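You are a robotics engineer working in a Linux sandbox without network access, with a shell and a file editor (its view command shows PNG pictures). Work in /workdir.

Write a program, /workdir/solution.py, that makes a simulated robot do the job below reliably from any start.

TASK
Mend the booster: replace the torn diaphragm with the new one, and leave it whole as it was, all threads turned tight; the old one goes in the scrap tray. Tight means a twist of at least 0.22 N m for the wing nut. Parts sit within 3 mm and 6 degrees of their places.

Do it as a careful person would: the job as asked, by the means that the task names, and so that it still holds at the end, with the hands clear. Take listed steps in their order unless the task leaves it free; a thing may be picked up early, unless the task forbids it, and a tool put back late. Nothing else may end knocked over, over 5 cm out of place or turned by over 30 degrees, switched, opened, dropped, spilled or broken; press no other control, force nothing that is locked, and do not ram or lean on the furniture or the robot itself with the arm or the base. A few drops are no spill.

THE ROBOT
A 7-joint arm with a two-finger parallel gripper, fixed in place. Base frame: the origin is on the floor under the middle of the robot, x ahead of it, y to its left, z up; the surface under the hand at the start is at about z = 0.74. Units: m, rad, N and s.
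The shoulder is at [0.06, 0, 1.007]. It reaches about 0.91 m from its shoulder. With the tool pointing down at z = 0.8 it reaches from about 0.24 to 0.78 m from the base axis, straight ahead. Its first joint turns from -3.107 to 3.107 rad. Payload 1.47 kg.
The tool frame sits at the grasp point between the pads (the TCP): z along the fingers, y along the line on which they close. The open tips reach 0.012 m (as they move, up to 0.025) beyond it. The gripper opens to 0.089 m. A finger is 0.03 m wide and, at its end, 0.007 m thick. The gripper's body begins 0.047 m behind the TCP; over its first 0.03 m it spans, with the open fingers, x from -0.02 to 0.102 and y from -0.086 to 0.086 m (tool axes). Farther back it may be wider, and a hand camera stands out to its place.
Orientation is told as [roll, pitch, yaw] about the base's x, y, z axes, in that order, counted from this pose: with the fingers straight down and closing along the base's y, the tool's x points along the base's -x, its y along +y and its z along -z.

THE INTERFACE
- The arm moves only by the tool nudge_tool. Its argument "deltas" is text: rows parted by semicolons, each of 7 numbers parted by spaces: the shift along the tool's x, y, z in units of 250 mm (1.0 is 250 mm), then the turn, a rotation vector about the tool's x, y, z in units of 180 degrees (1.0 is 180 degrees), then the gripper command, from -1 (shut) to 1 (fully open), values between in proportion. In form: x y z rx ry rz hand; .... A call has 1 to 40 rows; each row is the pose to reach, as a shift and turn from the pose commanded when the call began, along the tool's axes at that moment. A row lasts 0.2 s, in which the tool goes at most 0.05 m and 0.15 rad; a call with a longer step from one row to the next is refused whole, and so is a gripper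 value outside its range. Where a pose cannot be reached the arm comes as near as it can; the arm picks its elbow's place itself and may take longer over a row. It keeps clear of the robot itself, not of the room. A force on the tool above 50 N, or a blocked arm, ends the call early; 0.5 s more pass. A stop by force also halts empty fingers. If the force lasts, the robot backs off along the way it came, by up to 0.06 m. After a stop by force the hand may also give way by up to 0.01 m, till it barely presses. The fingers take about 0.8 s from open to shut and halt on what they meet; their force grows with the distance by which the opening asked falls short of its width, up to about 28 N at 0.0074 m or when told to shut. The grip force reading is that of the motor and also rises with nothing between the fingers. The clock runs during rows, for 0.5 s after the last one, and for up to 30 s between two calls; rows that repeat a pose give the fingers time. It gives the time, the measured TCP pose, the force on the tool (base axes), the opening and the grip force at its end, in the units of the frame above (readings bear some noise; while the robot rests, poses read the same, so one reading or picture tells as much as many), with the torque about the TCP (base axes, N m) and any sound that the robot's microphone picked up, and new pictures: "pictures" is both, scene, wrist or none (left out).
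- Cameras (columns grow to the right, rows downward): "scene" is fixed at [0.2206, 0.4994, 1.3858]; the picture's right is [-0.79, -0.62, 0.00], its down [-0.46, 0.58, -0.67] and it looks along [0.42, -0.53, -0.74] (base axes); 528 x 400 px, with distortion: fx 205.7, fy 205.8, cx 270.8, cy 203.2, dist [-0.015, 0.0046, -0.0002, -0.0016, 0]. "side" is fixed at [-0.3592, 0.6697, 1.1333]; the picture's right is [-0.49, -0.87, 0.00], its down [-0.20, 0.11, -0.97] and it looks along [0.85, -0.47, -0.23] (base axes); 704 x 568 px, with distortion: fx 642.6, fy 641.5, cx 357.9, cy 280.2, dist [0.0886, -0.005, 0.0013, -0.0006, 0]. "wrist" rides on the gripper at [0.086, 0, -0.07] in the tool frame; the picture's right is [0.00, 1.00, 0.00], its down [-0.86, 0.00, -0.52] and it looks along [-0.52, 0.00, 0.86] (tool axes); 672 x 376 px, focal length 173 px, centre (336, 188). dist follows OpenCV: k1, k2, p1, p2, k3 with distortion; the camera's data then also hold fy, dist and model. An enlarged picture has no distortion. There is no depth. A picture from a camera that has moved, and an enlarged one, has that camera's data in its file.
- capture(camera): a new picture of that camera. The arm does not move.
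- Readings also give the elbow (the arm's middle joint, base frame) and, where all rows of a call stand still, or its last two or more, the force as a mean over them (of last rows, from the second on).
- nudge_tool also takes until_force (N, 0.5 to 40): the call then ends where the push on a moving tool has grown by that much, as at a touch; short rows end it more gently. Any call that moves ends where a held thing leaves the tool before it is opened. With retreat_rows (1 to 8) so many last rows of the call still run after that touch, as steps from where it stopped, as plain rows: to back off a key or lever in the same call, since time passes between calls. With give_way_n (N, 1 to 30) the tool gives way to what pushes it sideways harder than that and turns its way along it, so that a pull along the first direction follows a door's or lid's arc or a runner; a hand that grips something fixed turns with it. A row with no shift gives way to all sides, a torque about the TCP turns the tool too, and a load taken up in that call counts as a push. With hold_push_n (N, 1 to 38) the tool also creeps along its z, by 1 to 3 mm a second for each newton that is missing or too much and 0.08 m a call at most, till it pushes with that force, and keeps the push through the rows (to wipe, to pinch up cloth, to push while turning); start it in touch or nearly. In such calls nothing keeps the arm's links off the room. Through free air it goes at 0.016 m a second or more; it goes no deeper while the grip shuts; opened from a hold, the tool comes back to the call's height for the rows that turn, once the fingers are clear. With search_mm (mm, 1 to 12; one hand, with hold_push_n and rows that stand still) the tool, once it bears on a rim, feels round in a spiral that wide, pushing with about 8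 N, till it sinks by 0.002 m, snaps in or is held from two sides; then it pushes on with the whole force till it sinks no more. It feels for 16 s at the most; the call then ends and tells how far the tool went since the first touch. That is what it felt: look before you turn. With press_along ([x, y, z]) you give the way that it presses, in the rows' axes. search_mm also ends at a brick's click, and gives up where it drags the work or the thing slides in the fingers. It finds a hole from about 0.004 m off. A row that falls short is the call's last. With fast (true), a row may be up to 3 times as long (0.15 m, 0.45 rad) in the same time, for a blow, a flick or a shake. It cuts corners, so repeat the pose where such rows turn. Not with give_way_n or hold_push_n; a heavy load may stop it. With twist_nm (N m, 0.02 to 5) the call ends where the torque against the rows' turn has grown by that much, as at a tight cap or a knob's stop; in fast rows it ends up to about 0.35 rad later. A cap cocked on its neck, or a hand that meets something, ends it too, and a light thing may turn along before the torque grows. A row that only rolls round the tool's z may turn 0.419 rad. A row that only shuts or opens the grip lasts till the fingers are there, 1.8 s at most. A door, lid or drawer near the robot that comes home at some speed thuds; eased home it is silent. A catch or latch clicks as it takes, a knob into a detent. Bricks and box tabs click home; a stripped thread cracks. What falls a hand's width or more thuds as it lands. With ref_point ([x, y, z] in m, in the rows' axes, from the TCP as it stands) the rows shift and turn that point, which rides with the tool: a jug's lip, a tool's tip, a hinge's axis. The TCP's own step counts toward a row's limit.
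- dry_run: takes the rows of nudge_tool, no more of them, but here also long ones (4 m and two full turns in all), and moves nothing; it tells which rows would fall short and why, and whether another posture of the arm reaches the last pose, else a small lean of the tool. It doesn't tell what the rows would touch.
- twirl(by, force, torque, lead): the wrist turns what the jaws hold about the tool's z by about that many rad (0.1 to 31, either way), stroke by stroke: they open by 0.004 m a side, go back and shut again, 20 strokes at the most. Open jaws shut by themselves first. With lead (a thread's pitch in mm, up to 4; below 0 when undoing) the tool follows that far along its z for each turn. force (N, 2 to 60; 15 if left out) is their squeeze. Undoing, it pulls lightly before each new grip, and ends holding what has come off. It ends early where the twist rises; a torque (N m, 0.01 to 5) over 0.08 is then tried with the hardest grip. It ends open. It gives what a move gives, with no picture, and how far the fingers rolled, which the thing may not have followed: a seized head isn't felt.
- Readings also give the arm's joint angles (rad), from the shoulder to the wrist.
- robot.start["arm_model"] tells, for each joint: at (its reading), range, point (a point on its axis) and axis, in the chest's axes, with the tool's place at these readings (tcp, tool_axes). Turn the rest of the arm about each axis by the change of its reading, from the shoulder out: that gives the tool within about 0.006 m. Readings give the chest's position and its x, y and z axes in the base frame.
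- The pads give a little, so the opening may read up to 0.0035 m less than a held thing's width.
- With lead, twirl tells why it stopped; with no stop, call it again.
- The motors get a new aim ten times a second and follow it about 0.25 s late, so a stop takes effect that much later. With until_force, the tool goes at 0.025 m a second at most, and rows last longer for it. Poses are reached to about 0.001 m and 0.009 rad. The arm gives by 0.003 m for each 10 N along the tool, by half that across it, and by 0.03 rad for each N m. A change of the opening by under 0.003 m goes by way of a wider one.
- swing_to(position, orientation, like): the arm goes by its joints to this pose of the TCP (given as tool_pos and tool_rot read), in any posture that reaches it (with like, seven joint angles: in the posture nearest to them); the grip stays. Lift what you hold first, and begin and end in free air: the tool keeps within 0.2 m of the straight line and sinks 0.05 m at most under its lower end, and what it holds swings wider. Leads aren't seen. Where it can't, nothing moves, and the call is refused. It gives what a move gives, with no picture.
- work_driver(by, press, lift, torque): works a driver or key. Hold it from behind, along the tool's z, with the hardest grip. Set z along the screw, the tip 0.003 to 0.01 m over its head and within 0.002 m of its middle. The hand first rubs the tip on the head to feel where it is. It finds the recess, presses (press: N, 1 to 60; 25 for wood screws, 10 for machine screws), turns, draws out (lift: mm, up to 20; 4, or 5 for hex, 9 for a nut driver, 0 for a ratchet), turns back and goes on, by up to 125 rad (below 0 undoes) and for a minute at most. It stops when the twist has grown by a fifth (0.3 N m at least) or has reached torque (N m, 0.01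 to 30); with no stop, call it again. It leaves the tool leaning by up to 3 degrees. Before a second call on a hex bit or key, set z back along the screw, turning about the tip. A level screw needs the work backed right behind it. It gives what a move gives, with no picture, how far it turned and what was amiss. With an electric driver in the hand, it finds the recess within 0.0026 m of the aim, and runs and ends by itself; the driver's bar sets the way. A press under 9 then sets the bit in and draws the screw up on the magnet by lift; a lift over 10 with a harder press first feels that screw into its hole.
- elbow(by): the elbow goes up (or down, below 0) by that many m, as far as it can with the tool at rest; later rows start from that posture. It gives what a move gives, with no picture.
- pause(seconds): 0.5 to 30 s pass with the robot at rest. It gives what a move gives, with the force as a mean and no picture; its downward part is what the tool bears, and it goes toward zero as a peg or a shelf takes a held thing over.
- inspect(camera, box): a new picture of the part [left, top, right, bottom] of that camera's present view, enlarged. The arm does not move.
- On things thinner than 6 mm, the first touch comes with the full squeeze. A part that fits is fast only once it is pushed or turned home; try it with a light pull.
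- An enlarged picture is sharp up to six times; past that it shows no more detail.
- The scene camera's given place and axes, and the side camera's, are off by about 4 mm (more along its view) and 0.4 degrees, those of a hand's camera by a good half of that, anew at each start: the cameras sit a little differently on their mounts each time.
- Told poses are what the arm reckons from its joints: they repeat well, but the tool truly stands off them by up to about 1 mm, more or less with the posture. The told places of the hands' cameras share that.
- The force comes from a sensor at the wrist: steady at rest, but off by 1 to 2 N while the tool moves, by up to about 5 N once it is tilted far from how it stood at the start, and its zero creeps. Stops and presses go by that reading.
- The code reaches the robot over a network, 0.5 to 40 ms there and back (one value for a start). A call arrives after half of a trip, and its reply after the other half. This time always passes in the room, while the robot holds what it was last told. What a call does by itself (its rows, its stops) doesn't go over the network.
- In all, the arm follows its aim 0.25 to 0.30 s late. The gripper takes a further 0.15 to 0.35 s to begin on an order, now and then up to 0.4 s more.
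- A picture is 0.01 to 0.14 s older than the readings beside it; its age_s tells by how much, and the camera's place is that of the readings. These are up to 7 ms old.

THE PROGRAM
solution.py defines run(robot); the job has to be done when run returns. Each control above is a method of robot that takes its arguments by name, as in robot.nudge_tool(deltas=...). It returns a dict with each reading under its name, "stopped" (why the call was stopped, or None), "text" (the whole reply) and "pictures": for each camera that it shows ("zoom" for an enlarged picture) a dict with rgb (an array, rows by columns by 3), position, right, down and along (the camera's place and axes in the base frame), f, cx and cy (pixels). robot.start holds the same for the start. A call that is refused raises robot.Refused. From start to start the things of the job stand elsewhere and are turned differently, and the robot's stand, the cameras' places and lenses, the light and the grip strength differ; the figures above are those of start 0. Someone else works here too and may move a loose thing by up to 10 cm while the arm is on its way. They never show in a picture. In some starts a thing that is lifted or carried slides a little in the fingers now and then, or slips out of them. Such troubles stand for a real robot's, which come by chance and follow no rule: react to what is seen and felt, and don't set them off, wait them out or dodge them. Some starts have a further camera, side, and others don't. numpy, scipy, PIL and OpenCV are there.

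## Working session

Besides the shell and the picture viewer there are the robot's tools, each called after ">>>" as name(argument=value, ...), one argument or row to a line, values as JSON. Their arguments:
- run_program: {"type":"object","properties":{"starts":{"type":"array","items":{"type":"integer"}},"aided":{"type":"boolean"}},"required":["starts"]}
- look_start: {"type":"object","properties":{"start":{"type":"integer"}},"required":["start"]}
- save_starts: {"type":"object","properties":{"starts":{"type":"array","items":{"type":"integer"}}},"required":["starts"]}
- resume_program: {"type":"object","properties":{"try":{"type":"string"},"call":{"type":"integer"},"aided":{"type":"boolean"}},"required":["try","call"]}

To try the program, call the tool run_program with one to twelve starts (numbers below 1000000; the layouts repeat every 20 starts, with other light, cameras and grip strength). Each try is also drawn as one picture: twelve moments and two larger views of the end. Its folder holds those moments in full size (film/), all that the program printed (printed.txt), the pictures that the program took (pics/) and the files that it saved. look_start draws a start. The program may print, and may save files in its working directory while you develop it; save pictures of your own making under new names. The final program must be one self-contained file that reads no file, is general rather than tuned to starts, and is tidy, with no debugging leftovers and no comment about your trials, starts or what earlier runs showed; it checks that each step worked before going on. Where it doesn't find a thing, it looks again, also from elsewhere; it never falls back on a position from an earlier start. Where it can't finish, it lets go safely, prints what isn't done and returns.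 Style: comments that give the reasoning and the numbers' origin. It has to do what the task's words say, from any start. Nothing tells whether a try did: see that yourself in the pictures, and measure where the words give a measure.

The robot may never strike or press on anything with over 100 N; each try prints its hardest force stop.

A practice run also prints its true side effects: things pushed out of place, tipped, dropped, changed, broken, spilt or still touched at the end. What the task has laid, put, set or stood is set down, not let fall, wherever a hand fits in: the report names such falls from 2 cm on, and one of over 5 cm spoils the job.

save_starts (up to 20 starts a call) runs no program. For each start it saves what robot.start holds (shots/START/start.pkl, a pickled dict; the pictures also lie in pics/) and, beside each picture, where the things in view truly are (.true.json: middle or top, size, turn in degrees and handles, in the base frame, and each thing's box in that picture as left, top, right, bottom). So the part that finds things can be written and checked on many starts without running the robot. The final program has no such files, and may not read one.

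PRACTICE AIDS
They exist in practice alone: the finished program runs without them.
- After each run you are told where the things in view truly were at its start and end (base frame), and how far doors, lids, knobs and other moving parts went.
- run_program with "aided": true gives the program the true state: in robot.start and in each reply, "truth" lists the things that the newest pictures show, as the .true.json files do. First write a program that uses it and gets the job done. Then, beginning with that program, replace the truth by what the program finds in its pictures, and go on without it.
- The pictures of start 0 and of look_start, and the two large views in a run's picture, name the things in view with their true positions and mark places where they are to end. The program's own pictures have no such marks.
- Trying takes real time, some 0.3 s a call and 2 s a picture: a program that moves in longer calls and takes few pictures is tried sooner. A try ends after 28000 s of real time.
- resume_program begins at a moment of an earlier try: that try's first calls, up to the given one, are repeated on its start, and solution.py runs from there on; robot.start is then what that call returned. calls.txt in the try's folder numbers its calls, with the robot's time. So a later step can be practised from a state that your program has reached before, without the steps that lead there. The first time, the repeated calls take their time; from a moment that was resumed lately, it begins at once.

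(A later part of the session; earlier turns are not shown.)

```bash
cd /workdir && cat src/e_bench.py
```

```text
# --------------------------------------------------------------------------------------
# What stands where.
# --------------------------------------------------------------------------------------

SURE = 0.4       # in a close picture, more of a thing's outline than this lies on edges
CERTAIN = 0.6    # and no chance likeness gets as much as this


class Lie:
    """A way to rest on the bench, given by where "up" then is in the thing's axes (degrees)."""

    def __init__(self, thing, tilt=0, azimuth=0):
        turn = leaning(-tilt * DEG) @ pose(yaw=-azimuth * DEG)
        self.pose = inv(thing.look.footing(turn)) @ turn if tilt else turn
        self.period = 2 * np.pi if tilt % 180 else thing.period
        self.look = thing.look.seen_from(self.pose)
        if tilt:
            self.look.tints = {}


class Thing:
    """period: the turn after which it looks the same. width, tips: how wide it is where it is
    gripped, across its y, and how high over its underside the fingertips then end (mm).
    askew: other turns (degrees) and shifts along the pads (mm) of that grip, for tight corners.
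    falls: its other stable lies. handles: where it can be gripped then, as a point (mm) and an axis."""

    def __init__(self, name, shape, period, width=0, tips=0, askew=(), falls=(), handles=(), look=None):
        self.name, self.shape, self.look, self.period = name, shape, look or shape, period
        self.width, self.tips, self.askew, self.handles = width * MM, tips * MM, askew, handles
        self.lies = [Lie(self)] + [Lie(self, *fall) for fall in falls]
        self.pose = None
        self.seat = None    # its place on the pump

    def grasp(self, turn=0.0, shift=0.0):
        """The hand's pose in the thing's axes."""
        return pose(0, 0, self.tips + tip_reach(self.width), turn) @ pose(shift)

    def fallen(self):
        return tilt_of(self.pose) > 35 * DEG

    def on_pump(self):
        return self.seat is not None and gap(self.pose, self.seat) < 6 * MM and not self.fallen()

    def seated(self):
        """Whether it sits in its place, well within the task's 3 mm and 6 degrees."""
        return np.linalg.norm((self.pose - self.seat)[:3, 3]) < 2.8 * MM and tilt_of(self.pose) < 4 * DEG


class Bench:
    """A map of the bench round the pump: where bare wood was seen, and where something else."""

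    CELL, COLUMNS, ROWS = 6 * MM, 151, 111
    SLOPE = 1.4          # the leaflet behind the pump rises by this much in 1
    HALF_WIDTH = 0.40    # this far to either side of the pump the map is good

    def __init__(self, pump, shoulder):
        self.origin = pump @ pose(-self.CELL * (self.COLUMNS // 2), -self.CELL * (self.ROWS // 2))
        self.cells = apply(self.origin, grid(range(self.ROWS), range(self.COLUMNS), [0])[:, [1, 0, 2]] * self.CELL)
        self.near = np.linalg.norm(self.cells - pump[:3, 3], axis=1) < 0.2
        self.ahead = int(np.sign(apply(inv(pump), shoulder)[1]))    # the way along the pump's y to the robot
        self.front = self.ahead * apply(inv(pump), self.cells)[:, 1] > 0.1
        self.looks, self.oddness = np.zeros((2, len(self.cells)))
        self.bare, self.taken = np.zeros((2, len(self.cells)), bool)
        self.top = np.ones(len(self.cells), bool)
        self.wood = None    # the logarithm of its blue over its red

    def note(self, view, blockers):
        far = np.linalg.norm(self.cells - view.camera[:3, 3], axis=1)
        seen = far < 0.55
        seen[seen] = view.free_sight(self.cells[seen], blockers)
        if (seen & self.near).sum() < 300:
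            return
        # Most of what lies near the pump is bench. Its hue, unlike its brightness, outlasts shadows.
        hue = np.diff(np.log(sample(view.smooth, view.project(self.cells)[:, None])[:, 0] + 5), axis=1)
        wood = np.median(hue[seen & self.near], axis=0)
        # Grey things have an oddness of 2. The grain's streaks differ most in their share of blue.
        oddness = (np.abs(hue / wood - 1) * [2, 1]).max(1).clip(0, 2.5)
        weight, self.wood = seen / far ** 2, wood.sum()
        self.looks, self.oddness = self.looks + weight, self.oddness + weight * oddness
        odd = self.as_image(self.oddness > 1.1 * self.looks)
        self.bare = (self.looks > 0) & (cv2.morphologyEx(odd, cv2.MORPH_OPEN, np.ones((3, 3))).ravel() == 0)
        # Holes in the bare wood as small as the pump's foot belong to the bench's top.
        framed = np.pad(self.as_image(self.bare), 14)
        self.top = cv2.morphologyEx(framed, cv2.MORPH_CLOSE, np.ones((27, 27)))[14:-14, 14:-14].ravel() > 0
        # Only what is wide can be tall, and what shows on the robot's side is the floor beyond the edge.
        self.taken = (cv2.morphologyEx(odd, cv2.MORPH_OPEN, np.ones((5, 5))).ravel() > 0) & ~self.front

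    def grey(self, view, points):
        """Which points look grey, as all parts but the torn diaphragm do.

        In the logarithm of blue over red, they are 0.15 to 0.3 above the wood, and the pump's foot is 0.5."""
        r, _, b = np.log(sample(view.smooth, view.project(points)[:, None])[:, 0] + 5).T
        return np.abs(b - r - self.wood - 0.25) < 0.14

    def patches(self, view, blockers):
        """The cells of each grey patch that has newly appeared on the bench or on the pump's foot."""
        above = self.cells + [0, 0, 7 * MM]
        clutter = cv2.dilate(self.as_image((self.looks > 0) & ~self.bare | ~self.top), np.ones((5, 5))).ravel()
        new = (clutter == 0) & self.grey(view, above)
        new[new] = view.free_sight(above[new], blockers)
        # What is narrower than two cells is a gap between planks or the rim of a known thing.
        count, labels = cv2.connectedComponents(cv2.erode(self.as_image(new), np.ones((2, 2))))
        middles = self.cells - apply(self.origin, [self.CELL / 2, self.CELL / 2, 0]) + self.origin[:3, 3]
        return [middles[labels.ravel() == k] for k in range(1, count)]

    def as_image(self, mask):
        return mask.reshape(self.ROWS, self.COLUMNS).astype(np.uint8)

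    def read(self, image, points):
        return sample(image, apply(inv(self.origin), points)[:, None, :2] / self.CELL)[:, 0]

    def depth_in(self, mask, points):
        """How far inside the marked cells each point lies, seen from above."""
        return self.read(cv2.distanceTransform(self.as_image(mask), cv2.DIST_L2, 3) * self.CELL, points)

    def covers(self, points):
        return self.read(self.as_image(self.top), points) > 0

    def headroom(self, points, things):
        """How far the points stay from unknown things, which are taken to rise toward the back as the leaflet does."""
        unknown = self.taken.copy()
        for thing in things:
            unknown &= np.hypot(*(self.cells - thing.pose[:3, 3])[:, :2].T) > thing.shape.radius + 15 * MM
        from_front = self.as_image(unknown)[::-self.ahead]
        behind_foot = (np.cumsum(from_front, axis=0) * from_front * self.CELL)[::-self.ahead]
        depth = self.read(cv2.dilate(behind_foot.astype(np.float32), np.ones((1, 5))), points)
        height = np.maximum(points[:, 2] - self.origin[2, 3], 0)
        return (height / self.SLOPE - depth + self.depth_in(~unknown, points)).min()

    def side_room(self, points):
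        """How far the points stay from the sides of the work place, beyond which tall things may stand."""
        return self.HALF_WIDTH - np.abs(apply(inv(self.origin), points)[:, 0] - self.CELL * (self.COLUMNS // 2)).max()


def distance(shape, T, other, U):
    """About how far apart two shapes are; below 0 where they overlap."""
    apart = gap(T, U) - sum(np.hypot(*(V[:2, :3] @ s.corners.T)).max() for s, V in ((shape, T), (other, U)))
    if apart > 0.03:
        return apart
    return min(other.distance(apply(inv(U) @ T, shape.points)).min(),
               shape.distance(apply(inv(T) @ U, other.points)).min())


class Scene:
    """Finds things with the hand camera, and takes the hand among them."""

    def __init__(self, robot):
        self.robot, self.arm = robot, Arm(robot)
        self.picture = robot.start["pictures"]["wrist"]
        camera = pose(*self.picture["position"])
        axes = np.array([self.picture[k] for k in ("right", "down", "along")]).T
        camera[:3, :3] = Rotation.from_matrix(axes).as_matrix()
        self.mount = inv(self.arm.pose) @ camera
        # The gripper's grey body fills the bottom of every picture and tells the colour cast.
        grey = np.median(self.picture["rgb"][335:370, 230:440], axis=(0, 1))
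        self.white = grey / grey.mean()

        # The fingertips end about 2 mm over whatever the part rests on, or over the head's dome.
        self.body = Thing("pump", BODY, np.pi)
        self.tray = Thing("scrap tray", TRAY, np.pi, look=TRAY_OUTLINE)
        x, y, z = np.eye(3)
        disc = dict(askew=grid(range(0, 180, 15), (-9, 9)), falls=[(180, 0), (90, 0)], handles=[((0, 0, 12), z)])
        self.old = Thing("torn diaphragm", OLD_DIAPHRAGM, 120 * DEG, 52, 9, **disc)
        self.new = Thing("new diaphragm", NEW_DIAPHRAGM, 120 * DEG, 52, 9, **disc)
        self.plate = Thing("valve plate", PLATE, np.pi, 52, 2, grid((-40, -20, 20, 40), [0]),
                           [(180, 0), (90, 70), (90, 110)], [((0, 0, 7), z)])
        self.head = Thing("pump head", HEAD, 2 * np.pi, 28, 24, grid((30, 60, 90, 120, 150), [0]),
                          [(180, 0), (132, 42), (132, 138)], [((0, 37, 9.7), y), ((0, -37, 9.7), y), ((0, 0, 27), z)])
        self.bar = Thing("clamp bar", BAR, np.pi, 20, 2, grid([0], (-36, -18, 18, 36)), [(90, 90)],
                         [(point, x) for point in grid((0, -25, 25), (-10, 10), [5])])
        self.nuts = [Thing(name + " wing nut", NUT, np.pi, 14.4, 2.5, (), [(180, 0), (92, 72), (92, 108), (116, 90)],
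                           [((0, 0, 16), z), ((0, 0, 5), z)]) for name in ("first", "second")]
        self.things = [self.body, self.tray, self.old, self.new, self.plate, self.head, self.bar, *self.nuts]
        self.held = None       # the thing in the hand
        self.in_hand = None    # its pose in the hand's axes
        self.bench = None
        self.setbacks = 0      # how often the present step has failed

    # ---- moving ----

    def standing(self, *but):
        return [t for t in self.things if t.pose is not None and t is not self.held and t not in but]

    def level_of(self, height_mm=0):
        return self.body.pose[2, 3] + height_mm * MM

    def clearance(self, hand, opening, *but):
        """How far the hand, coming straight down to this pose, stays from everything but those things."""
        shape, others = hand_shape(round(opening / MM), True), self.standing(*but)
        points = apply(hand, shape.points)
        return min(self.bench.headroom(points, self.standing()), self.bench.side_room(points),
                   *(distance(shape, raised(hand, up), t.shape, t.pose) for t in others for up in (0, 0.03, 0.06)))

    def hang(self, hand):
        """How far the fingertips or the held part reach below the TCP."""
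        points = hand_shape(0, False).corners
        if self.held:
            points = np.vstack([points, apply(self.in_hand, self.held.shape.corners)])
        return -(points @ hand[2, :3]).min()

    def aloft(self, hand):
        """The pose, raised if need be to where the hand is free to move about.

        That is 15 mm over the nuts near the pump, and lower where knuckles and camera clear it."""
        free = np.interp(gap(hand, self.body.pose), [0.125, 0.21], [183, 60])
        hand = at_height(hand, max(hand[2, 3], self.level_of(free) + self.hang(hand)))
        if self.bench is None:
            return hand
        room = self.bench.headroom(apply(hand, OPEN_HAND.points), self.standing())
        return raised(hand, max(15 * MM - room, 0) * Bench.SLOPE)

    def travel(self, target, opening=None):
        """Go up, across and down, each in a call of its own lest the lagging arm cut the corners."""
        arm = self.arm
        if gap(arm.aim, target) > 12 * MM or np.linalg.norm(unstep(inv(arm.aim) @ target)[3:]) > 0.2:
            if self.aloft(arm.aim)[2, 3] > arm.aim[2, 3] + MM:
                arm.move(self.aloft(arm.aim))
            if opening is not None:
                arm.grip = opening
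            arm.raise_elbow()
            arm.move(*map(self.aloft, arm.line(self.aloft(target))))
            arm.raise_elbow()
        if opening is not None:
            arm.set_grip(opening)
        if np.abs(arm.aim - target).max() > 0.2 * MM:
            arm.move(target)

    def come_up(self):
        """Go straight up till the hand is free to move about, and stand it upright there."""
        self.arm.move(self.aloft(self.arm.aim))
        if tilt_of(self.arm.aim) > 10 * DEG:
            self.arm.move(self.aloft(level(self.arm.aim)))

    def handy_yaws(self, place):
        """The two yaws at which the jaws close across the line of the studs, the easier for the wrist first."""
        yaws = yaw_of(self.body.pose) + np.array([0, np.pi])
        return sorted(yaws, key=lambda yaw: abs(self.arm.wrist_at(pose(*place[:3], yaw))))

    # ---- seeing ----

    def view(self, picture):
        return View(picture, self.arm.pose, self.arm.opening, self.mount, self.white)

    def wide_view(self):
        return self.view(self.robot.capture(camera="wrist")["pictures"]["wrist"])

    def close_view(self, shape, T, margin):
        """An enlarged picture of a shape and what lies within margin of it."""
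        points = apply(T, shape.corners[:, None] + margin * np.vstack([np.eye(3), -np.eye(3)])).reshape(-1, 3)
        points = apply(inv(self.arm.pose @ self.mount), points)
        at = self.picture["f"] * points[:, :2] / np.maximum(points[:, 2:], 0.01)
        at += [self.picture["cx"], self.picture["cy"]]
        size = np.array(self.picture["rgb"].shape[1::-1])
        low, high = np.clip([at.min(0), at.max(0)], 0, size)
        half = size * np.clip(((high - low) / size).max(), 0.2, 1) / 2    # enlarged five times at most
        middle = np.clip((low + high) / 2, half, size - half)
        box = [int(v) for v in np.r_[middle - half, middle + half]]
        return self.view(self.robot.inspect(camera="wrist", box=box)["pictures"]["zoom"])

    def blockers(self, *but):
        placed = [(t.shape, t.pose) for t in self.standing(*but)]
        if self.held and self.held not in but:
            placed.append((self.held.shape, self.arm.pose @ self.in_hand))
        return placed

    def around(self, thing, T):
        """The things that may hide this one at T."""
        return [(shape, U) for shape, U in self.blockers(thing) if gap(T, U) < 0.16]

    def measure(self, thing, T, slack, least=SURE):
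        """Look from here for the thing within slack of T; if it is there, note its pose."""
        view = self.close_view(thing.shape, T, max(slack[:3]) + 3 * MM)
        T, support = view.locate(thing.look, T, slack, self.around(thing, T))
        if support > least:
            thing.pose = T
        return support > least

    def hover(self, place, turn=0.0):
        """Take the fingertips, or what they hold, to a place in free air; True if the arm gets there."""
        place = place + [0, 0, self.hang(np.eye(4))]
        # What lies at the end of the arm's reach is looked at from a little nearer.
        inward = np.r_[self.arm.shoulder[:2] - place[:2], 0]
        for share, yaw in itertools.product(np.arange(0, 0.2, 0.02), self.handy_yaws(place)):
            hand = self.aloft(pose(*place + share * inward, yaw + turn))
            if self.arm.reaches(hand) and self.bench.side_room(apply(hand, OPEN_HAND.corners)) > 0:
                with contextlib.suppress(Short):
                    self.travel(hand, None if self.held else OPEN)
                    return True
        return False

    def go_over(self, thing, T, turn=0.0):
        """Take the hand to where its camera sees the whole thing, and sees it large."""
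        top = apply(T, thing.shape.corners)[:, 2].max()
        return self.hover(np.r_[T[:2, 3], top + (0.15 if thing is self.tray else 0.04)], turn)

    def lookouts(self, thing):
        """Places, each with a picture of the bench round it: the thing's last place, then by the pump."""
        spots = list(apply(self.body.pose, [(x, self.bench.ahead * 0.06, 0) for x in (0, -0.22, 0.22)]))
        for spot in spots if thing.pose is None else [thing.pose[:3, 3]] + spots:
            place = pose(*spot[:2], self.level_of(), yaw_of(self.body.pose))
            for turn in (0, np.pi / 2):
                if self.hover(raised(place, 0.18)[:3, 3], turn):
                    yield place, self.close_view(thing.shape, place, np.array([0.14, 0.14, 0]))

    def plausible(self, thing, T):
        """Whether the thing can be there: over its seat, or else clear of the other things."""
        if thing.seat is not None and gap(T, thing.seat) < 12 * MM and T[2, 3] > thing.seat[2, 3] - 4 * MM:
            return True
        return all(self.tray in (t, thing) or distance(thing.shape, T, t.shape, t.pose) > -6 * MM
                   and np.linalg.norm((T - t.pose)[:3, 3]) > 12 * MM for t in self.standing(thing))

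    def filled(self, thing, T, view):
        """How far (0 to 1) the inside of the outline looks like a part, and not like wood or the pump's foot."""
        points = apply(T, thing.shape.points)
        inner = 0.7 * points + 0.3 * points.mean(0)
        inner = inner[view.free_sight(inner, self.around(thing, T))]
        if thing in (self.old, self.tray) or self.bench.wood is None or not len(inner):
            return 1.0
        return np.interp(self.bench.grey(view, inner).mean(), [0.2, 0.45], [0, 1])

    def sightings(self, thing, view, lies, place, half_size):
        """Where on the bench round a place the thing seems to lie, the likeliest pose first."""
        pitch, found = min(0.15 * thing.shape.radius, 8 * MM), []
        places = place @ step(grid(*(span(half, pitch) for half in half_size), [0], [0], [0], [0]))
        places = places[self.bench.covers(places[:, :3, 3])]
        for t in self.standing(thing, self.tray, self.body):
            places = places[np.linalg.norm(places[:, :3, 3] - t.pose[:3, 3], axis=1) > 0.5 * t.shape.radius]
        for lie in lies:
            turns = step(grid([0], [0], [0], [0], [0], np.arange(0, lie.period - 0.01, 15 * DEG)))
            for T in view.candidates(lie.look, (places[:, None] @ turns).reshape(-1, 4, 4), pitch, 5):
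                T, support = view.locate(lie.look, T, [pitch, pitch, 0, 0, 0, 10 * DEG], tries=2)
                if support > SURE and self.plausible(thing, T @ lie.pose) and self.filled(thing, T @ lie.pose, view):
                    found.append((T, support))
        return sorted(found, key=score, reverse=True)

    def guesses(self, thing):
        """Where to look closely for a lost thing: places, each with its slack and the lies to try."""
        anyhow = [12 * MM, 12 * MM, 0, 0, 0, np.pi]
        if thing.pose is not None:
            foot = thing.shape.footing(thing.pose)
            yield at_height(foot, self.level_of()) if foot[2, 3] < self.level_of(3) else foot, anyhow, thing.lies
        if thing.seat is not None and (thing.pose is None or gap(thing.pose, thing.seat) < 0.08):
            # What falls from the fingers over its seat can land on it, or stick anywhere on the way down.
            yield raised(thing.seat, 6.5 * MM * (thing in (self.old, self.new))), anyhow, thing.lies
            spin = 3 * DEG if thing in (self.plate, self.head, self.bar) else np.pi
            for z in np.arange(thing.seat[2, 3] + 8 * MM, self.level_of(STUD_TOP + 10), 20 * MM):
                yield at_height(thing.seat, z), [5 * MM, 5 * MM, 10 * MM, 10 * DEG, 14 * DEG, spin], thing.lies[:1]
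        # Someone may have moved it by up to 0.1 m, and what falls does not roll much farther.
        for T in apart((T for lookout in self.lookouts(thing) for T in self.leads(thing, *lookout)), 8 * MM):
            yield T, anyhow, thing.lies

    def leads(self, thing, place, view):
        """Where a picture of the bench suggests the thing: at new grey patches, and then by its outline."""
        if thing not in (self.old, self.tray):
            area = ConvexHull(thing.shape.corners[:, :2]).volume / Bench.CELL ** 2
            patches = self.bench.patches(view, self.blockers(thing))
            for cells in sorted(patches, key=lambda cells: abs(np.log(2 * len(cells) / area)))[:3]:
                yield pose(*(cells.min(0) + cells.max(0)) / 2)
        for lies in thing.lies[:1], thing.lies[1:]:
            yield from (T for T, _ in self.sightings(thing, view, lies, place, (0.15, 0.15))[:3])

    def recognise(self, thing, place, slack, lies):
        """Look closely at a place for the thing in any of those lies; gives its pose and how well that fits."""
        if not self.go_over(thing, place):
            return place, 0.0
        views, around, found = [self.close_view(thing.shape, place, 20 * MM)], self.around(thing, place), []

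        def judged(lie, T, support, *_):
            # A small piece of an outline fits almost anywhere.
            seen = min(view.share_seen(lie.look, T, around) for view in views)
            # In a single picture, a highlight can give bright metal any colour.
            filled = max(0.6 * (len(views) == 1), *(self.filled(thing, T @ lie.pose, view) for view in views))
            return T, support * min(seen / 0.6, 1) * filled * self.plausible(thing, T @ lie.pose), lie

        for lie in lies:
            found.append(judged(lie, *views[0].locate(lie.look, place, np.minimum(slack, lie.period / 2), around)))
            if found[0][1] > CERTAIN or thing is self.tray:
                return found[0][:2]
        if max(map(score, found)) < CERTAIN:    # it may lie on the pump's foot or in the tray, or lean on something
            askew = [10 * MM, 10 * MM, 7 * MM, 24 * DEG, 24 * DEG, 15 * DEG]
            found += [judged(lie, *views[0].locate(lie.look, raised(T, 4 * MM), askew, around))
                      for T, support, lie in sorted(found, key=score)[-2:] if support > SURE / 2]
        T, support, lie = max(found, key=score)
        # One picture tells little about depth and tilt, so a second one from another side has to agree.
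        if support < SURE or not self.go_over(thing, T @ lie.pose, np.pi / 2):
            return T @ lie.pose, 0.0
        views.append(self.close_view(thing.shape, T @ lie.pose, 10 * MM))
        near = [5 * MM] * 3 + [7 * DEG] * 3
        T, support, _ = max((judged(lie, *fit(lie.look, views, U, near, 3 * MM, around))
                             for U in (T, views[1].locate(lie.look, T, near, around)[0])), key=score)
        return T @ lie.pose, support

    def find(self, thing):
        """Measure where the thing is now: where it was last seen, or else anywhere about the pump."""
        last, best = thing.pose, (None, SURE)
        if last is not None and not thing.fallen() and self.plausible(thing, last) and self.go_over(thing, last):
            spin = 3 * DEG if thing in (self.plate, self.head, self.bar) else thing.period / 2
            shift = (30 if thing is self.tray else 8) * MM
            slack = [3 * MM, 3 * MM, 0, 0, 0, spin] if thing.on_pump() else [shift, shift, 0, 0, 0, 15 * DEG]
            # After trouble, a fair likeness at the expected place is not enough.
            if self.measure(thing, last, slack, CERTAIN if self.setbacks or thing is self.tray else SURE):
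                best = thing.pose, 1.0
        for guess in self.guesses(thing) if best[1] < CERTAIN else ():
            best = max(best, self.recognise(thing, *guess), key=score)
            if best[1] > CERTAIN:
                break
        thing.pose = best[0]
        if thing.pose is None:
            raise Trouble("the %s is nowhere to be seen" % thing.name)
        if last is not None and not thing.fallen():
            # Of the turns that look alike, it most likely has the one nearest to its last.
            change = yaw_of(level(thing.pose)) - yaw_of(level(last))
            thing.pose = thing.pose @ pose(yaw=wrap(change, thing.period) - change)

    # ---- the first look round ----

    def spot_pump(self):
        """Find the pump roughly: in the first picture, or else from places along an arc before the robot."""
        arm, surface = self.arm, 0.74    # the task gives the bench's height roughly
        yaws = span(82.5, 15)[1:] * DEG
        anywhere = step(grid(np.arange(0, 0.85, 0.008), span(0.8, 0.008), [surface], [0], [0], yaws))
        view = self.view(self.picture)
        for bearing in (0.0, 0.8, -0.8, None):
            found = [view.locate(WHOLE_PUMP, T, [12 * MM, 12 * MM, 0, 0, 0, 15 * DEG])
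                     for T in view.candidates(WHOLE_PUMP, anywhere, 0.008, 4)]
            yield from (T for T, support in sorted(found, key=score, reverse=True)[:2] if support > SURE)
            if bearing is not None:
                place = arm.shoulder[:2] + 0.38 * np.array([np.cos(bearing), np.sin(bearing)])
                arm.move(at_height(arm.aim, surface + 0.38))
                arm.move(*arm.line(pose(*place, surface + 0.38, bearing - 2.0)))
                view = self.wide_view()

    def calibrate(self, rough):
        """Measure the pump and the camera's mount, which is some mm off; gives wide pictures on the way.

        An error of the mount turns with the hand and the pump does not, so opposite views part the two."""
        arm, close, wide, found = self.arm, [], [], []
        self.body.pose = rough
        easy, other = self.handy_yaws(rough[:3, 3])
        across = arm.bearing(rough) - np.pi
        for yaw, ahead in ((other, 0), (across, 0), (easy, 0.07), (easy, 0)):
            hand = pose(*rough[:2, 3], self.level_of(225), yaw) @ pose(ahead)
            if not arm.reaches(hand):
                continue
            self.travel(hand, OPEN)
            view = self.close_view(WHOLE_PUMP, rough, 8 * MM)
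            T, support = view.locate(WHOLE_PUMP, rough, [12 * MM, 12 * MM, 8 * MM, 0, 0, 4 * DEG])
            if support > SURE:
                close.append(view)
                found.append(T)
            elif not close:
                return None
            if not ahead:
                wide.append(self.wide_view())
        if len(close) < 3:
            return None
        # The pump as seen = the pump, less the mount's error; heights stay mixed up till the touch below.
        equations = np.vstack([np.c_[np.eye(3), -view.hand[:3, :2]] for view in close])
        answer = np.linalg.lstsq(equations, np.concatenate([T[:3, 3] for T in found]), rcond=None)[0]
        pump, self.mount = pose(*answer[:3], yaw_of(found[-1])), pose(*answer[3:]) @ self.mount

        # The shut fingers, turned to pass between the nuts, feel the bar's height.
        self.body.pose = pump
        bar_top = self.level_of(SEATS["nut"]) + tip_reach(0)
        yaw = min(yaw_of(pump) + np.array([-0.5, 0.5]) * np.pi, key=lambda y: abs(arm.wrist_at(pose(*pump[:3, 3], y))))
        self.travel(pose(*pump[:2, 3], bar_top + 0.04, yaw), 0.0)
        if not arm.touch_down(bar_top + 6 * MM, beyond=16 * MM):
            return None
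        lift = arm.pose[2, 3] - bar_top
        pump, self.mount = raised(pump, lift), raised(self.mount, lift)
        arm.move(raised(arm.aim, 0.05))

        for view in close + wide:
            view.camera = view.hand @ self.mount
        self.body.pose, support, correction = fit(WHOLE_PUMP, close, pump, [2 * MM, 2 * MM, 0, 0, 0, DEG], 1.5 * MM,
                                                  mount_slack=[2 * MM] * 3 + [0.3 * DEG] * 3)
        self.mount = self.mount @ correction
        for view in close + wide:
            view.camera = view.hand @ self.mount
        # The pump's y is to point along the head's red barb.
        heads = np.array([self.body.pose @ pose(z=SEATS["head"] * MM, yaw=yaw) for yaw in (0, np.pi)])
        self.body.pose = self.body.pose @ pose(yaw=np.pi * sum(v.tint_match(HEAD, heads) for v in close).argmax())
        return wide if support > SURE else None

    def survey(self):
        """Find the pump, the tray and the new diaphragm, and map the bench."""
        told_mount = self.mount
        for rough in self.spot_pump():
            self.mount = told_mount
            views = self.calibrate(rough)
            if views:
                break
        else:
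            self.body.pose = None
            raise Trouble("the pump is nowhere to be seen")
        for thing, seat in ((self.old, "diaphragm"), (self.plate, "plate"), (self.head, "head"), (self.bar, "bar")):
            thing.pose = thing.seat = self.body.pose @ pose(z=SEATS[seat] * MM)
        for nut, side in zip(self.nuts, (-1, 1)):
            nut.pose = nut.seat = self.body.pose @ pose(side * STUD * MM, 0, SEATS["nut"] * MM)
        self.bench = Bench(self.body.pose, self.arm.shoulder)
        for thing in (self.tray, self.new):
            # Of what seems to be the thing in one picture, that counts which fits all of them best.
            sighted = [T for view in views
                       for T, _ in self.sightings(thing, view, thing.lies[:1], self.body.pose, (0.4, 0.25))]
            found = [fit(thing.look, views, T, [4 * MM, 4 * MM, 0, 0, 0, 4 * DEG], 3 * MM, self.blockers(thing))
                     for T in sighted]
            thing.pose = max(found, key=score)[0] if found else None
        for view in views:
            self.bench.note(view, self.blockers())
        for thing in (self.tray, self.new):
            if thing.pose is None:
                self.find(thing)
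        self.new.seat = self.old.seat
```

```bash
cd /workdir && cat src/f_job.py | head -330
```

```text
# --------------------------------------------------------------------------------------
# The job.
# --------------------------------------------------------------------------------------

PITCH = 1.0 * MM         # of the studs' thread
THREAD_TOP = 152.1       # a nut slides down the stud's plain tip to this height (mm), and takes the thread there
NUT_ROOM = 46 * MM       # the opening at which the fingers turn past the wings, which span 36 mm
TIGHT = 0.33             # N m: the task's 0.22, 0.03 that even a running nut takes, and twice the readings' scatter
PAD = 15.5 * MM          # half a finger's width
DIP = -38                # degrees; leaning this far, the hand has its camera 8 mm over the fingertips
# How the hand may lean to set a thing down: about its y, or about its x till the knuckles come near the bench.
LEANS = step(np.radians([(0, 0, 0, 0, angle, 0) for angle in range(DIP, 81, 2)]
                        + [(0, 0, 0, angle, 0, 0) for angle in (-45, 45)]))


class Job(Scene):

    # ---- taking things ----

    def best_grasp(self, thing):
        """The grasp with the most room and the least turning: the hand's pose in the thing's axes,
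        the opening to come down with, and whether the thing can be put in place from that grasp; or None."""
        arm, options = self.arm, []
        easy = self.handy_yaws(thing.pose[:3, 3])[0]
        plain = [(turn, 0, True) for turn in range(0, 180, 15 if thing in (self.old, self.new) else 180)]
        for (turn, shift, proper), flip in itertools.product(plain + [(*g, False) for g in thing.askew], (0, 180)):
            grasp = thing.grasp((turn + flip) * DEG, shift * MM)
            hand = level(thing.pose) @ grasp
            if arm.reaches(hand):
                cost = abs(wrap(yaw_of(hand) - easy)) + 10 * (not proper)
                if thing is self.new:    # between the studs the palm has most room when it stands across their line
                    cost += 3 * abs(wrap(turn * DEG, 60 * DEG))
                options += [(cost, grasp, thing.width + 20 * MM, proper),
                            (cost + 1, grasp, thing.width + 9 * MM, proper)]
        most, best = (-MM if thing.on_pump() else max(self.least_room() - 5 * MM, -MM)), None
        for _, grasp, opening, proper in sorted(options, key=lambda option: option[0]):
            if most > (MM if thing.on_pump() or not proper else 6 * MM):
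                break
            room = self.clearance(level(thing.pose) @ grasp, opening, thing)
            if room > most + MM:
                most, best = room, (grasp, opening, proper)
        return best

    def least_room(self):
        """The room to leave round the fingers; more after each setback, for a fall may have shifted the neighbours."""
        return 2 * MM * max(self.setbacks, 1)

    def shut_on(self, thing):
        self.arm.set_grip(0)
        if abs(self.arm.opening - thing.width) > 3 * MM:
            raise Trouble("the fingers missed the %s" % thing.name)

    def pick_up(self, thing, grasp, opening):
        """Grip the upright thing and lift it clear."""
        arm = self.arm
        self.travel(self.aloft(level(thing.pose) @ grasp), opening)
        # A last look, from close by: it is the most exact, and someone may have moved the thing meanwhile.
        for _ in range(2):
            seen = thing.pose
            arm.settle(raised(level(seen) @ grasp, thing.shape.corners[:, 2].max() - thing.tips + 8 * MM))
            if not self.measure(thing, seen, [4 * MM, 4 * MM, 0, 0, 0, 6 * DEG]):
                raise Trouble("the %s is no longer where it was" % thing.name)
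            if gap(seen, thing.pose) < 1.5 * MM:
                break
        if not arm.glide((level(thing.pose) @ grasp)[2, 3]):
            raise Trouble("the fingers met something beside the %s" % thing.name)
        self.shut_on(thing)
        if thing in self.nuts and thing.on_pump():
            self.unscrew(thing)
        self.lift(thing)
        self.in_hand[1, 3] = 0    # the jaws have centred the thing between them

    def lift(self, thing):
        arm = self.arm
        self.held, arm.load, self.in_hand = thing, arm.opening, inv(arm.pose) @ thing.pose
        if not arm.glide(self.free_height(thing), force=12):
            raise Trouble("the %s is caught" % thing.name)

    def take(self, thing):
        """Get a proper grip on the thing. If it has fallen over or lies in a tight corner, it is first set right."""
        for _ in range(6):
            self.find(thing)
            grasp, opening, proper = not thing.fallen() and self.best_grasp(thing) or [None] * 3
            if grasp is not None:
                self.pick_up(thing, grasp, opening)
                if proper:
                    return
                self.park(thing)
            elif thing.fallen() and self.pick_up_fallen(thing):
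                self.turn_over(thing)
            else:
                self.drag_out(thing)
        raise Trouble("the hand gets no proper grip on the %s" % thing.name)

    def free_height(self, thing):
        """How high the hand must go for the held thing to be off the studs, or just off the bench."""
        if gap(thing.pose, self.body.pose) < 0.05:
            return self.level_of(STUD_TOP + 8) + self.hang(self.arm.aim)
        return self.arm.aim[2, 3] + 10 * MM

    def check_hold(self):
        """Measure how the held thing lies in the hand. It can slide along the pads and swivel between them."""
        thing, arm = self.held, self.arm
        view = self.close_view(thing.shape, arm.pose @ self.in_hand, 10 * MM)
        near = [(shape, T) for shape, T in self.blockers(thing) if gap(T, arm.pose) < 0.1]
        # The search runs in the hand's axes, about the middle of the pads' hold.
        pads = pose(z=4 * MM - tip_reach(thing.width))
        in_pads = inv(pads) @ self.in_hand
        shape = thing.shape.seen_from(in_pads)
        # A nut turns till its wings meet the pads; what is held by a round side turns freely.
        spin = (1 if thing is self.bar else 22 if thing in self.nuts else 18) * DEG
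        T, support = view.locate(shape, arm.pose @ pads, [13 * MM, 0.8 * MM, 10 * MM, 0, 25 * DEG, spin], near, tries=8)
        if support < 0.3:
            raise Trouble("the %s lies oddly in the fingers" % thing.name)
        self.in_hand = inv(arm.pose) @ T @ in_pads

    # ---- putting things ----

    def release(self, spare=9 * MM):
        """Open a little, so as to push nothing aside, and go straight up."""
        thing, arm = self.held, self.arm
        thing.pose = arm.pose @ self.in_hand
        self.held = None
        if abs(arm.aim[2, 1]) > 0.5:    # one finger is under the thing and near the bench; it is drawn out lengthwise
            arm.set_grip(arm.load + 7 * MM)
            arm.move(arm.aim @ pose(z=12 * MM))
        else:
            arm.set_grip(arm.load + spare)
        self.come_up()

    def set_down(self, target):
        """Lower the held thing onto a surface, and let go once that is felt."""
        arm = self.arm
        self.check_hold()
        hand = target @ inv(self.in_hand)
        # If the thing has slid up between the pads, the fingertips touch first.
        hand = raised(hand, max(0, target[2, 3] - hand_shape(round(arm.load / MM), False).lowest(hand)))
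        self.travel(raised(hand, 25 * MM + max(0, self.level_of(12) - target[2, 3])))
        touched = arm.touch_down(hand[2, 3], beyond=12 * MM)
        if not touched or arm.pose[2, 3] > hand[2, 3] + 8 * MM:
            arm.move(self.aloft(arm.aim))
            return False
        self.release()
        return True

    def spots(self):
        """Points of the bench beside and before the pump, the nearest first."""
        spots = grid(span(0.32, 0.02), self.bench.ahead * np.arange(-0.04, 0.145, 0.02), [0])
        return apply(self.body.pose, sorted(spots, key=np.linalg.norm))

    def has_room(self, thing, T, room):
        """Whether the bench is bare round the thing at T; room is 1 for a comfortable margin."""
        return (self.bench.depth_in(self.bench.bare, apply(T, thing.shape.points)).min() > 15 * MM * room
                and all(distance(thing.shape, T, t.shape, t.pose) > 30 * MM * room for t in self.standing()))

    def free_places(self, thing):
        """Bare places on the bench for the held thing: roomy ones first, and of those the nearest to the pump."""
        arm = self.arm
        for room, spot in itertools.product((1, 0.5, 0.2), self.spots()):
            for yaw in self.handy_yaws(spot):
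                target = pose(*spot, yaw + self.yaw_in_hand())
                hand = target @ inv(self.in_hand)
                again = pose(*spot, yaw) @ thing.grasp()
                if (all(map(arm.reaches, (hand, self.aloft(hand), again))) and self.has_room(thing, target, room)
                        and all(self.clearance(T, thing.width + 20 * MM) > 12 * MM * room for T in (hand, again))):
                    yield target
                    break

    def yaw_in_hand(self):
        """Of the turns of the held thing that its plain grip allows, the one nearest to its present turn."""
        yaw = yaw_of(level(self.in_hand))
        return yaw if self.held in (self.old, self.new) else yaw - wrap(yaw, np.pi)

    def park(self, thing):
        """Set the held thing down on the bench."""
        if tilt_of(self.in_hand) > 35 * DEG:
            return self.turn_over(thing)
        for target in itertools.islice(apart(self.free_places(thing)), 3):
            with contextlib.suppress(Short):
                self.travel(self.aloft(target @ inv(self.in_hand)))
                if self.set_down(target):
                    thing.pose = target
                    return
        raise Trouble("there is no free place for the %s" % thing.name)

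    def take_off(self, thing):
        if thing not in self.nuts and not self.setbacks:
            self.bench.note(self.wide_view(), self.blockers())
        self.take(thing)
        self.park(thing)
        self.find(thing)

    def in_tray(self):
        inside = (inv(self.tray.pose) @ self.old.shape.footing(self.old.pose))[:3, 3]
        return (np.abs(inside) < np.array([42, 27, 8]) * MM).all()

    def scrap(self, thing):
        """Lay the torn diaphragm in the tray, near its middle, the jaws closing the way that has most room."""
        arm = self.arm
        if self.setbacks > 2 and thing.pose is not None and self.in_tray():    # it fell in, and lies too awkwardly
            return
        self.take(thing)
        self.find(self.tray)
        options = []
        for x, y, turn in grid((0, -15 * MM, 15 * MM), (0, -12 * MM, 12 * MM), np.arange(8) * np.pi / 4):
            target = self.tray.pose @ pose(x, y, TRAY_FLOOR, turn + yaw_of(level(self.in_hand)))
            hand = target @ inv(self.in_hand)
            if arm.reaches(hand) and arm.reaches(self.aloft(hand)):
                options.append((np.hypot(x, y) + 0.01 * abs(arm.wrist_at(hand) - arm.wrist), target, hand))
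        for _, target, hand in sorted(options, key=lambda option: option[0]):
            if self.clearance(hand, thing.width + 9 * MM) > 3 * MM:
                self.travel(self.aloft(hand))
                if self.set_down(target):
                    thing.pose = target
                    self.find(thing)
                    self.find(self.tray)
                    if self.in_tray():
                        return
                break
        raise Trouble("the torn diaphragm did not get into the tray")

    def seat_pose(self, thing):
        """The thing's place, turned, if its symmetry allows, as suits the hand that holds it."""
        arm = self.arm
        if thing in self.nuts:
            # Screwing starts with the wrist a quarter turn before its middle.
            return pose(*thing.seat[:3, 3], arm.bearing(thing.seat) - np.pi / 2 + yaw_of(level(self.in_hand)))
        turns = np.arange(3) * thing.period if thing is self.new else [0]
        options = [thing.seat @ pose(yaw=turn) for turn in turns]
        return min(options, key=lambda T: abs(wrap(yaw_of(level(T @ inv(self.in_hand))) - yaw_of(thing.seat), np.pi))
                   + 5 * (not arm.reaches(T @ inv(self.in_hand))))

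    def insert(self, thing, entry_mm, seat_mm):
        """Lower the held thing past the height where it must find its way in, down to where it comes to rest."""
        arm = self.arm

        def hand_for(height_mm):
            return at_height(self.seat_pose(thing), self.level_of(height_mm)) @ inv(self.in_hand)

        def take_aim(height_mm):
            """Aim, and aim again as long as a look shows that the thing has shifted in the fingers."""
            for _ in range(4):
                before = self.in_hand
                arm.settle(hand_for(height_mm))
                self.check_hold()
                if np.abs(apply(self.in_hand - before, thing.shape.corners))[:, :2].max() < 0.8 * MM:
                    break

        self.travel(self.aloft(hand_for(STUD_TOP + 8)))
        for attempt in range(4):
            self.check_hold()
            if self.clearance(hand_for(seat_mm), thing.width + 9 * MM) < -MM:
                break
            if entry_mm < STUD_TOP - 20:
                arm.settle(hand_for(STUD_TOP + 8))
                if not arm.glide(hand_for(entry_mm + 8)[2, 3]):
                    break
            take_aim(entry_mm + 8)
            rest, entry = hand_for(seat_mm)[2, 3], hand_for(entry_mm)[2, 3]
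            touched = arm.touch_down(entry, beyond=5 * MM)
            if not touched and seat_mm < entry_mm - 15:
                # With one hole on its stud and the other beside it the part tips, and soon it would jam.
                self.check_hold()
                if tilt_of(arm.pose @ self.in_hand) > 4 * DEG:
                    arm.glide(hand_for(STUD_TOP + 8)[2, 3], force=15)
                    continue
            touched = touched or arm.touch_down(rest)
            if touched and arm.pose[2, 3] > rest + 2.5 * MM:
                touched = arm.touch_down(arm.pose[2, 3] - 2 * MM, beyond=5 * MM) or arm.touch_down(rest)
            # A first miss may be due to a late slide, which a new look tells better than groping does.
            if touched and arm.pose[2, 3] > rest + 2.5 * MM and attempt:
                touched = arm.feel_in()
            if touched and arm.pose[2, 3] < rest + 2.5 * MM:
                return
            arm.glide(hand_for(STUD_TOP + 8)[2, 3], force=15)
        raise Trouble("the %s did not go in" % thing.name)

    def put_on(self, thing):
        """Put the new diaphragm into its recess, or a part onto the studs."""
        self.take(thing)
        seat_mm = (thing.seat[2, 3] - self.level_of()) / MM
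        self.insert(thing, seat_mm + 6.5 if thing is self.new else STUD_TOP, seat_mm)
        self.release()
        self.go_over(thing, thing.seat)
        if not (self.measure(thing, thing.pose, [3 * MM] * 3 + [2 * DEG, 2 * DEG, 5 * DEG]) and thing.seated()):
            raise Trouble("the %s does not sit right" % thing.name)

    # ---- things that have fallen over ----
    # The hand grips such a thing while it leans one way, and sets it down while it leans the
    # other way. That turns it by some 107 degrees, and from there it tips onto its underside.
    # The bar on its edge is leant sideways by 45 degrees; it loses its balance at 27.

    def pinches(self, thing):
        """The grips on a fallen thing with the jaws closing level: the hand's pose, the width, and how far
        inside the pads' edges the handle lies."""
        T = thing.pose
        points, floor = apply(T, thing.shape.points), thing.shape.lowest(T)
        for (point, axis), lean, x in itertools.product(thing.handles, np.linspace(0, DIP * DEG, 4), span(10, 5) * MM):
            at, along = apply(T, np.multiply(point, MM)), T[:3, :3] @ axis
            yaws = np.arctan2(along[1], along[0]) + [0, np.pi]
            for yaw in yaw_of(T) + span(180, 15)[1:] * DEG if abs(along[2]) > 0.97 else yaws:
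                # Leaning pads reach down with a corner only, which is to stay 1.5 mm off the bench.
                tips = pose(*at, yaw) @ leaning(lean) @ pose(x, 0, -7 * MM)
                tips = at_height(tips, max(tips[2, 3], floor + 1.5 * MM - PAD * np.sin(lean)))
                inside = apply(inv(tips), np.vstack([at, points]))
                depth = np.minimum(PAD - np.abs(inside[:, 0]), inside[:, 2])
                # The pads must cover the handle and meet it at opposite places, the same if they are 1.5 mm off.
                sure, maybe = inside[depth > 1.5 * MM], inside[depth > -1.5 * MM]
                if depth[0] > 2.5 * MM and np.ptp(maybe[:, 1]) < np.ptp(sure[:, 1]) + 1.5 * MM:
                    ys = sure[:, 1]
                    left, right = (sure[np.abs(ys - y) < 0.5 * MM].mean(0) for y in (ys.min(), ys.max()))
                    width = right[1] - left[1]
                    if 8 * MM < width < 60 * MM and np.linalg.norm((right - left)[::2]) < 0.4 * width:
                        yield tips @ pose(0, (left[1] + right[1]) / 2, tip_reach(width)), width, depth[0]

    def best_lean(self, thing, in_hand, width):
        """The lean at which the hand sets the thing down most nearly upright, and the tilt that is then left."""
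        up = LEANS[:, 2, :3]
        low, hand = ((points @ up.T).min(0) for points in (apply(in_hand, thing.shape.corners),
                                                           hand_shape(round(width / MM), True).corners))
        tilts = np.where(low < hand + 2 * MM, np.arccos(np.clip(up @ in_hand[:3, 2], -1, 1)), np.pi)
        return LEANS[tilts.argmin()], tilts.min()

    def pick_up_fallen(self, thing):
        """Grip a fallen thing so that it can be turned far enough, leaning no more than that takes."""
        arm, options = self.arm, []
        for hand, width, depth in self.pinches(thing):
            if arm.reaches(hand) and arm.reaches(self.aloft(level(hand))):
                left = self.best_lean(thing, inv(hand) @ thing.pose, width)[1]
                cost = max(left, 30 * DEG) + 0.2 * tilt_of(hand) + 0.02 * abs(arm.wrist_at(hand)) - depth / MM * DEG
```

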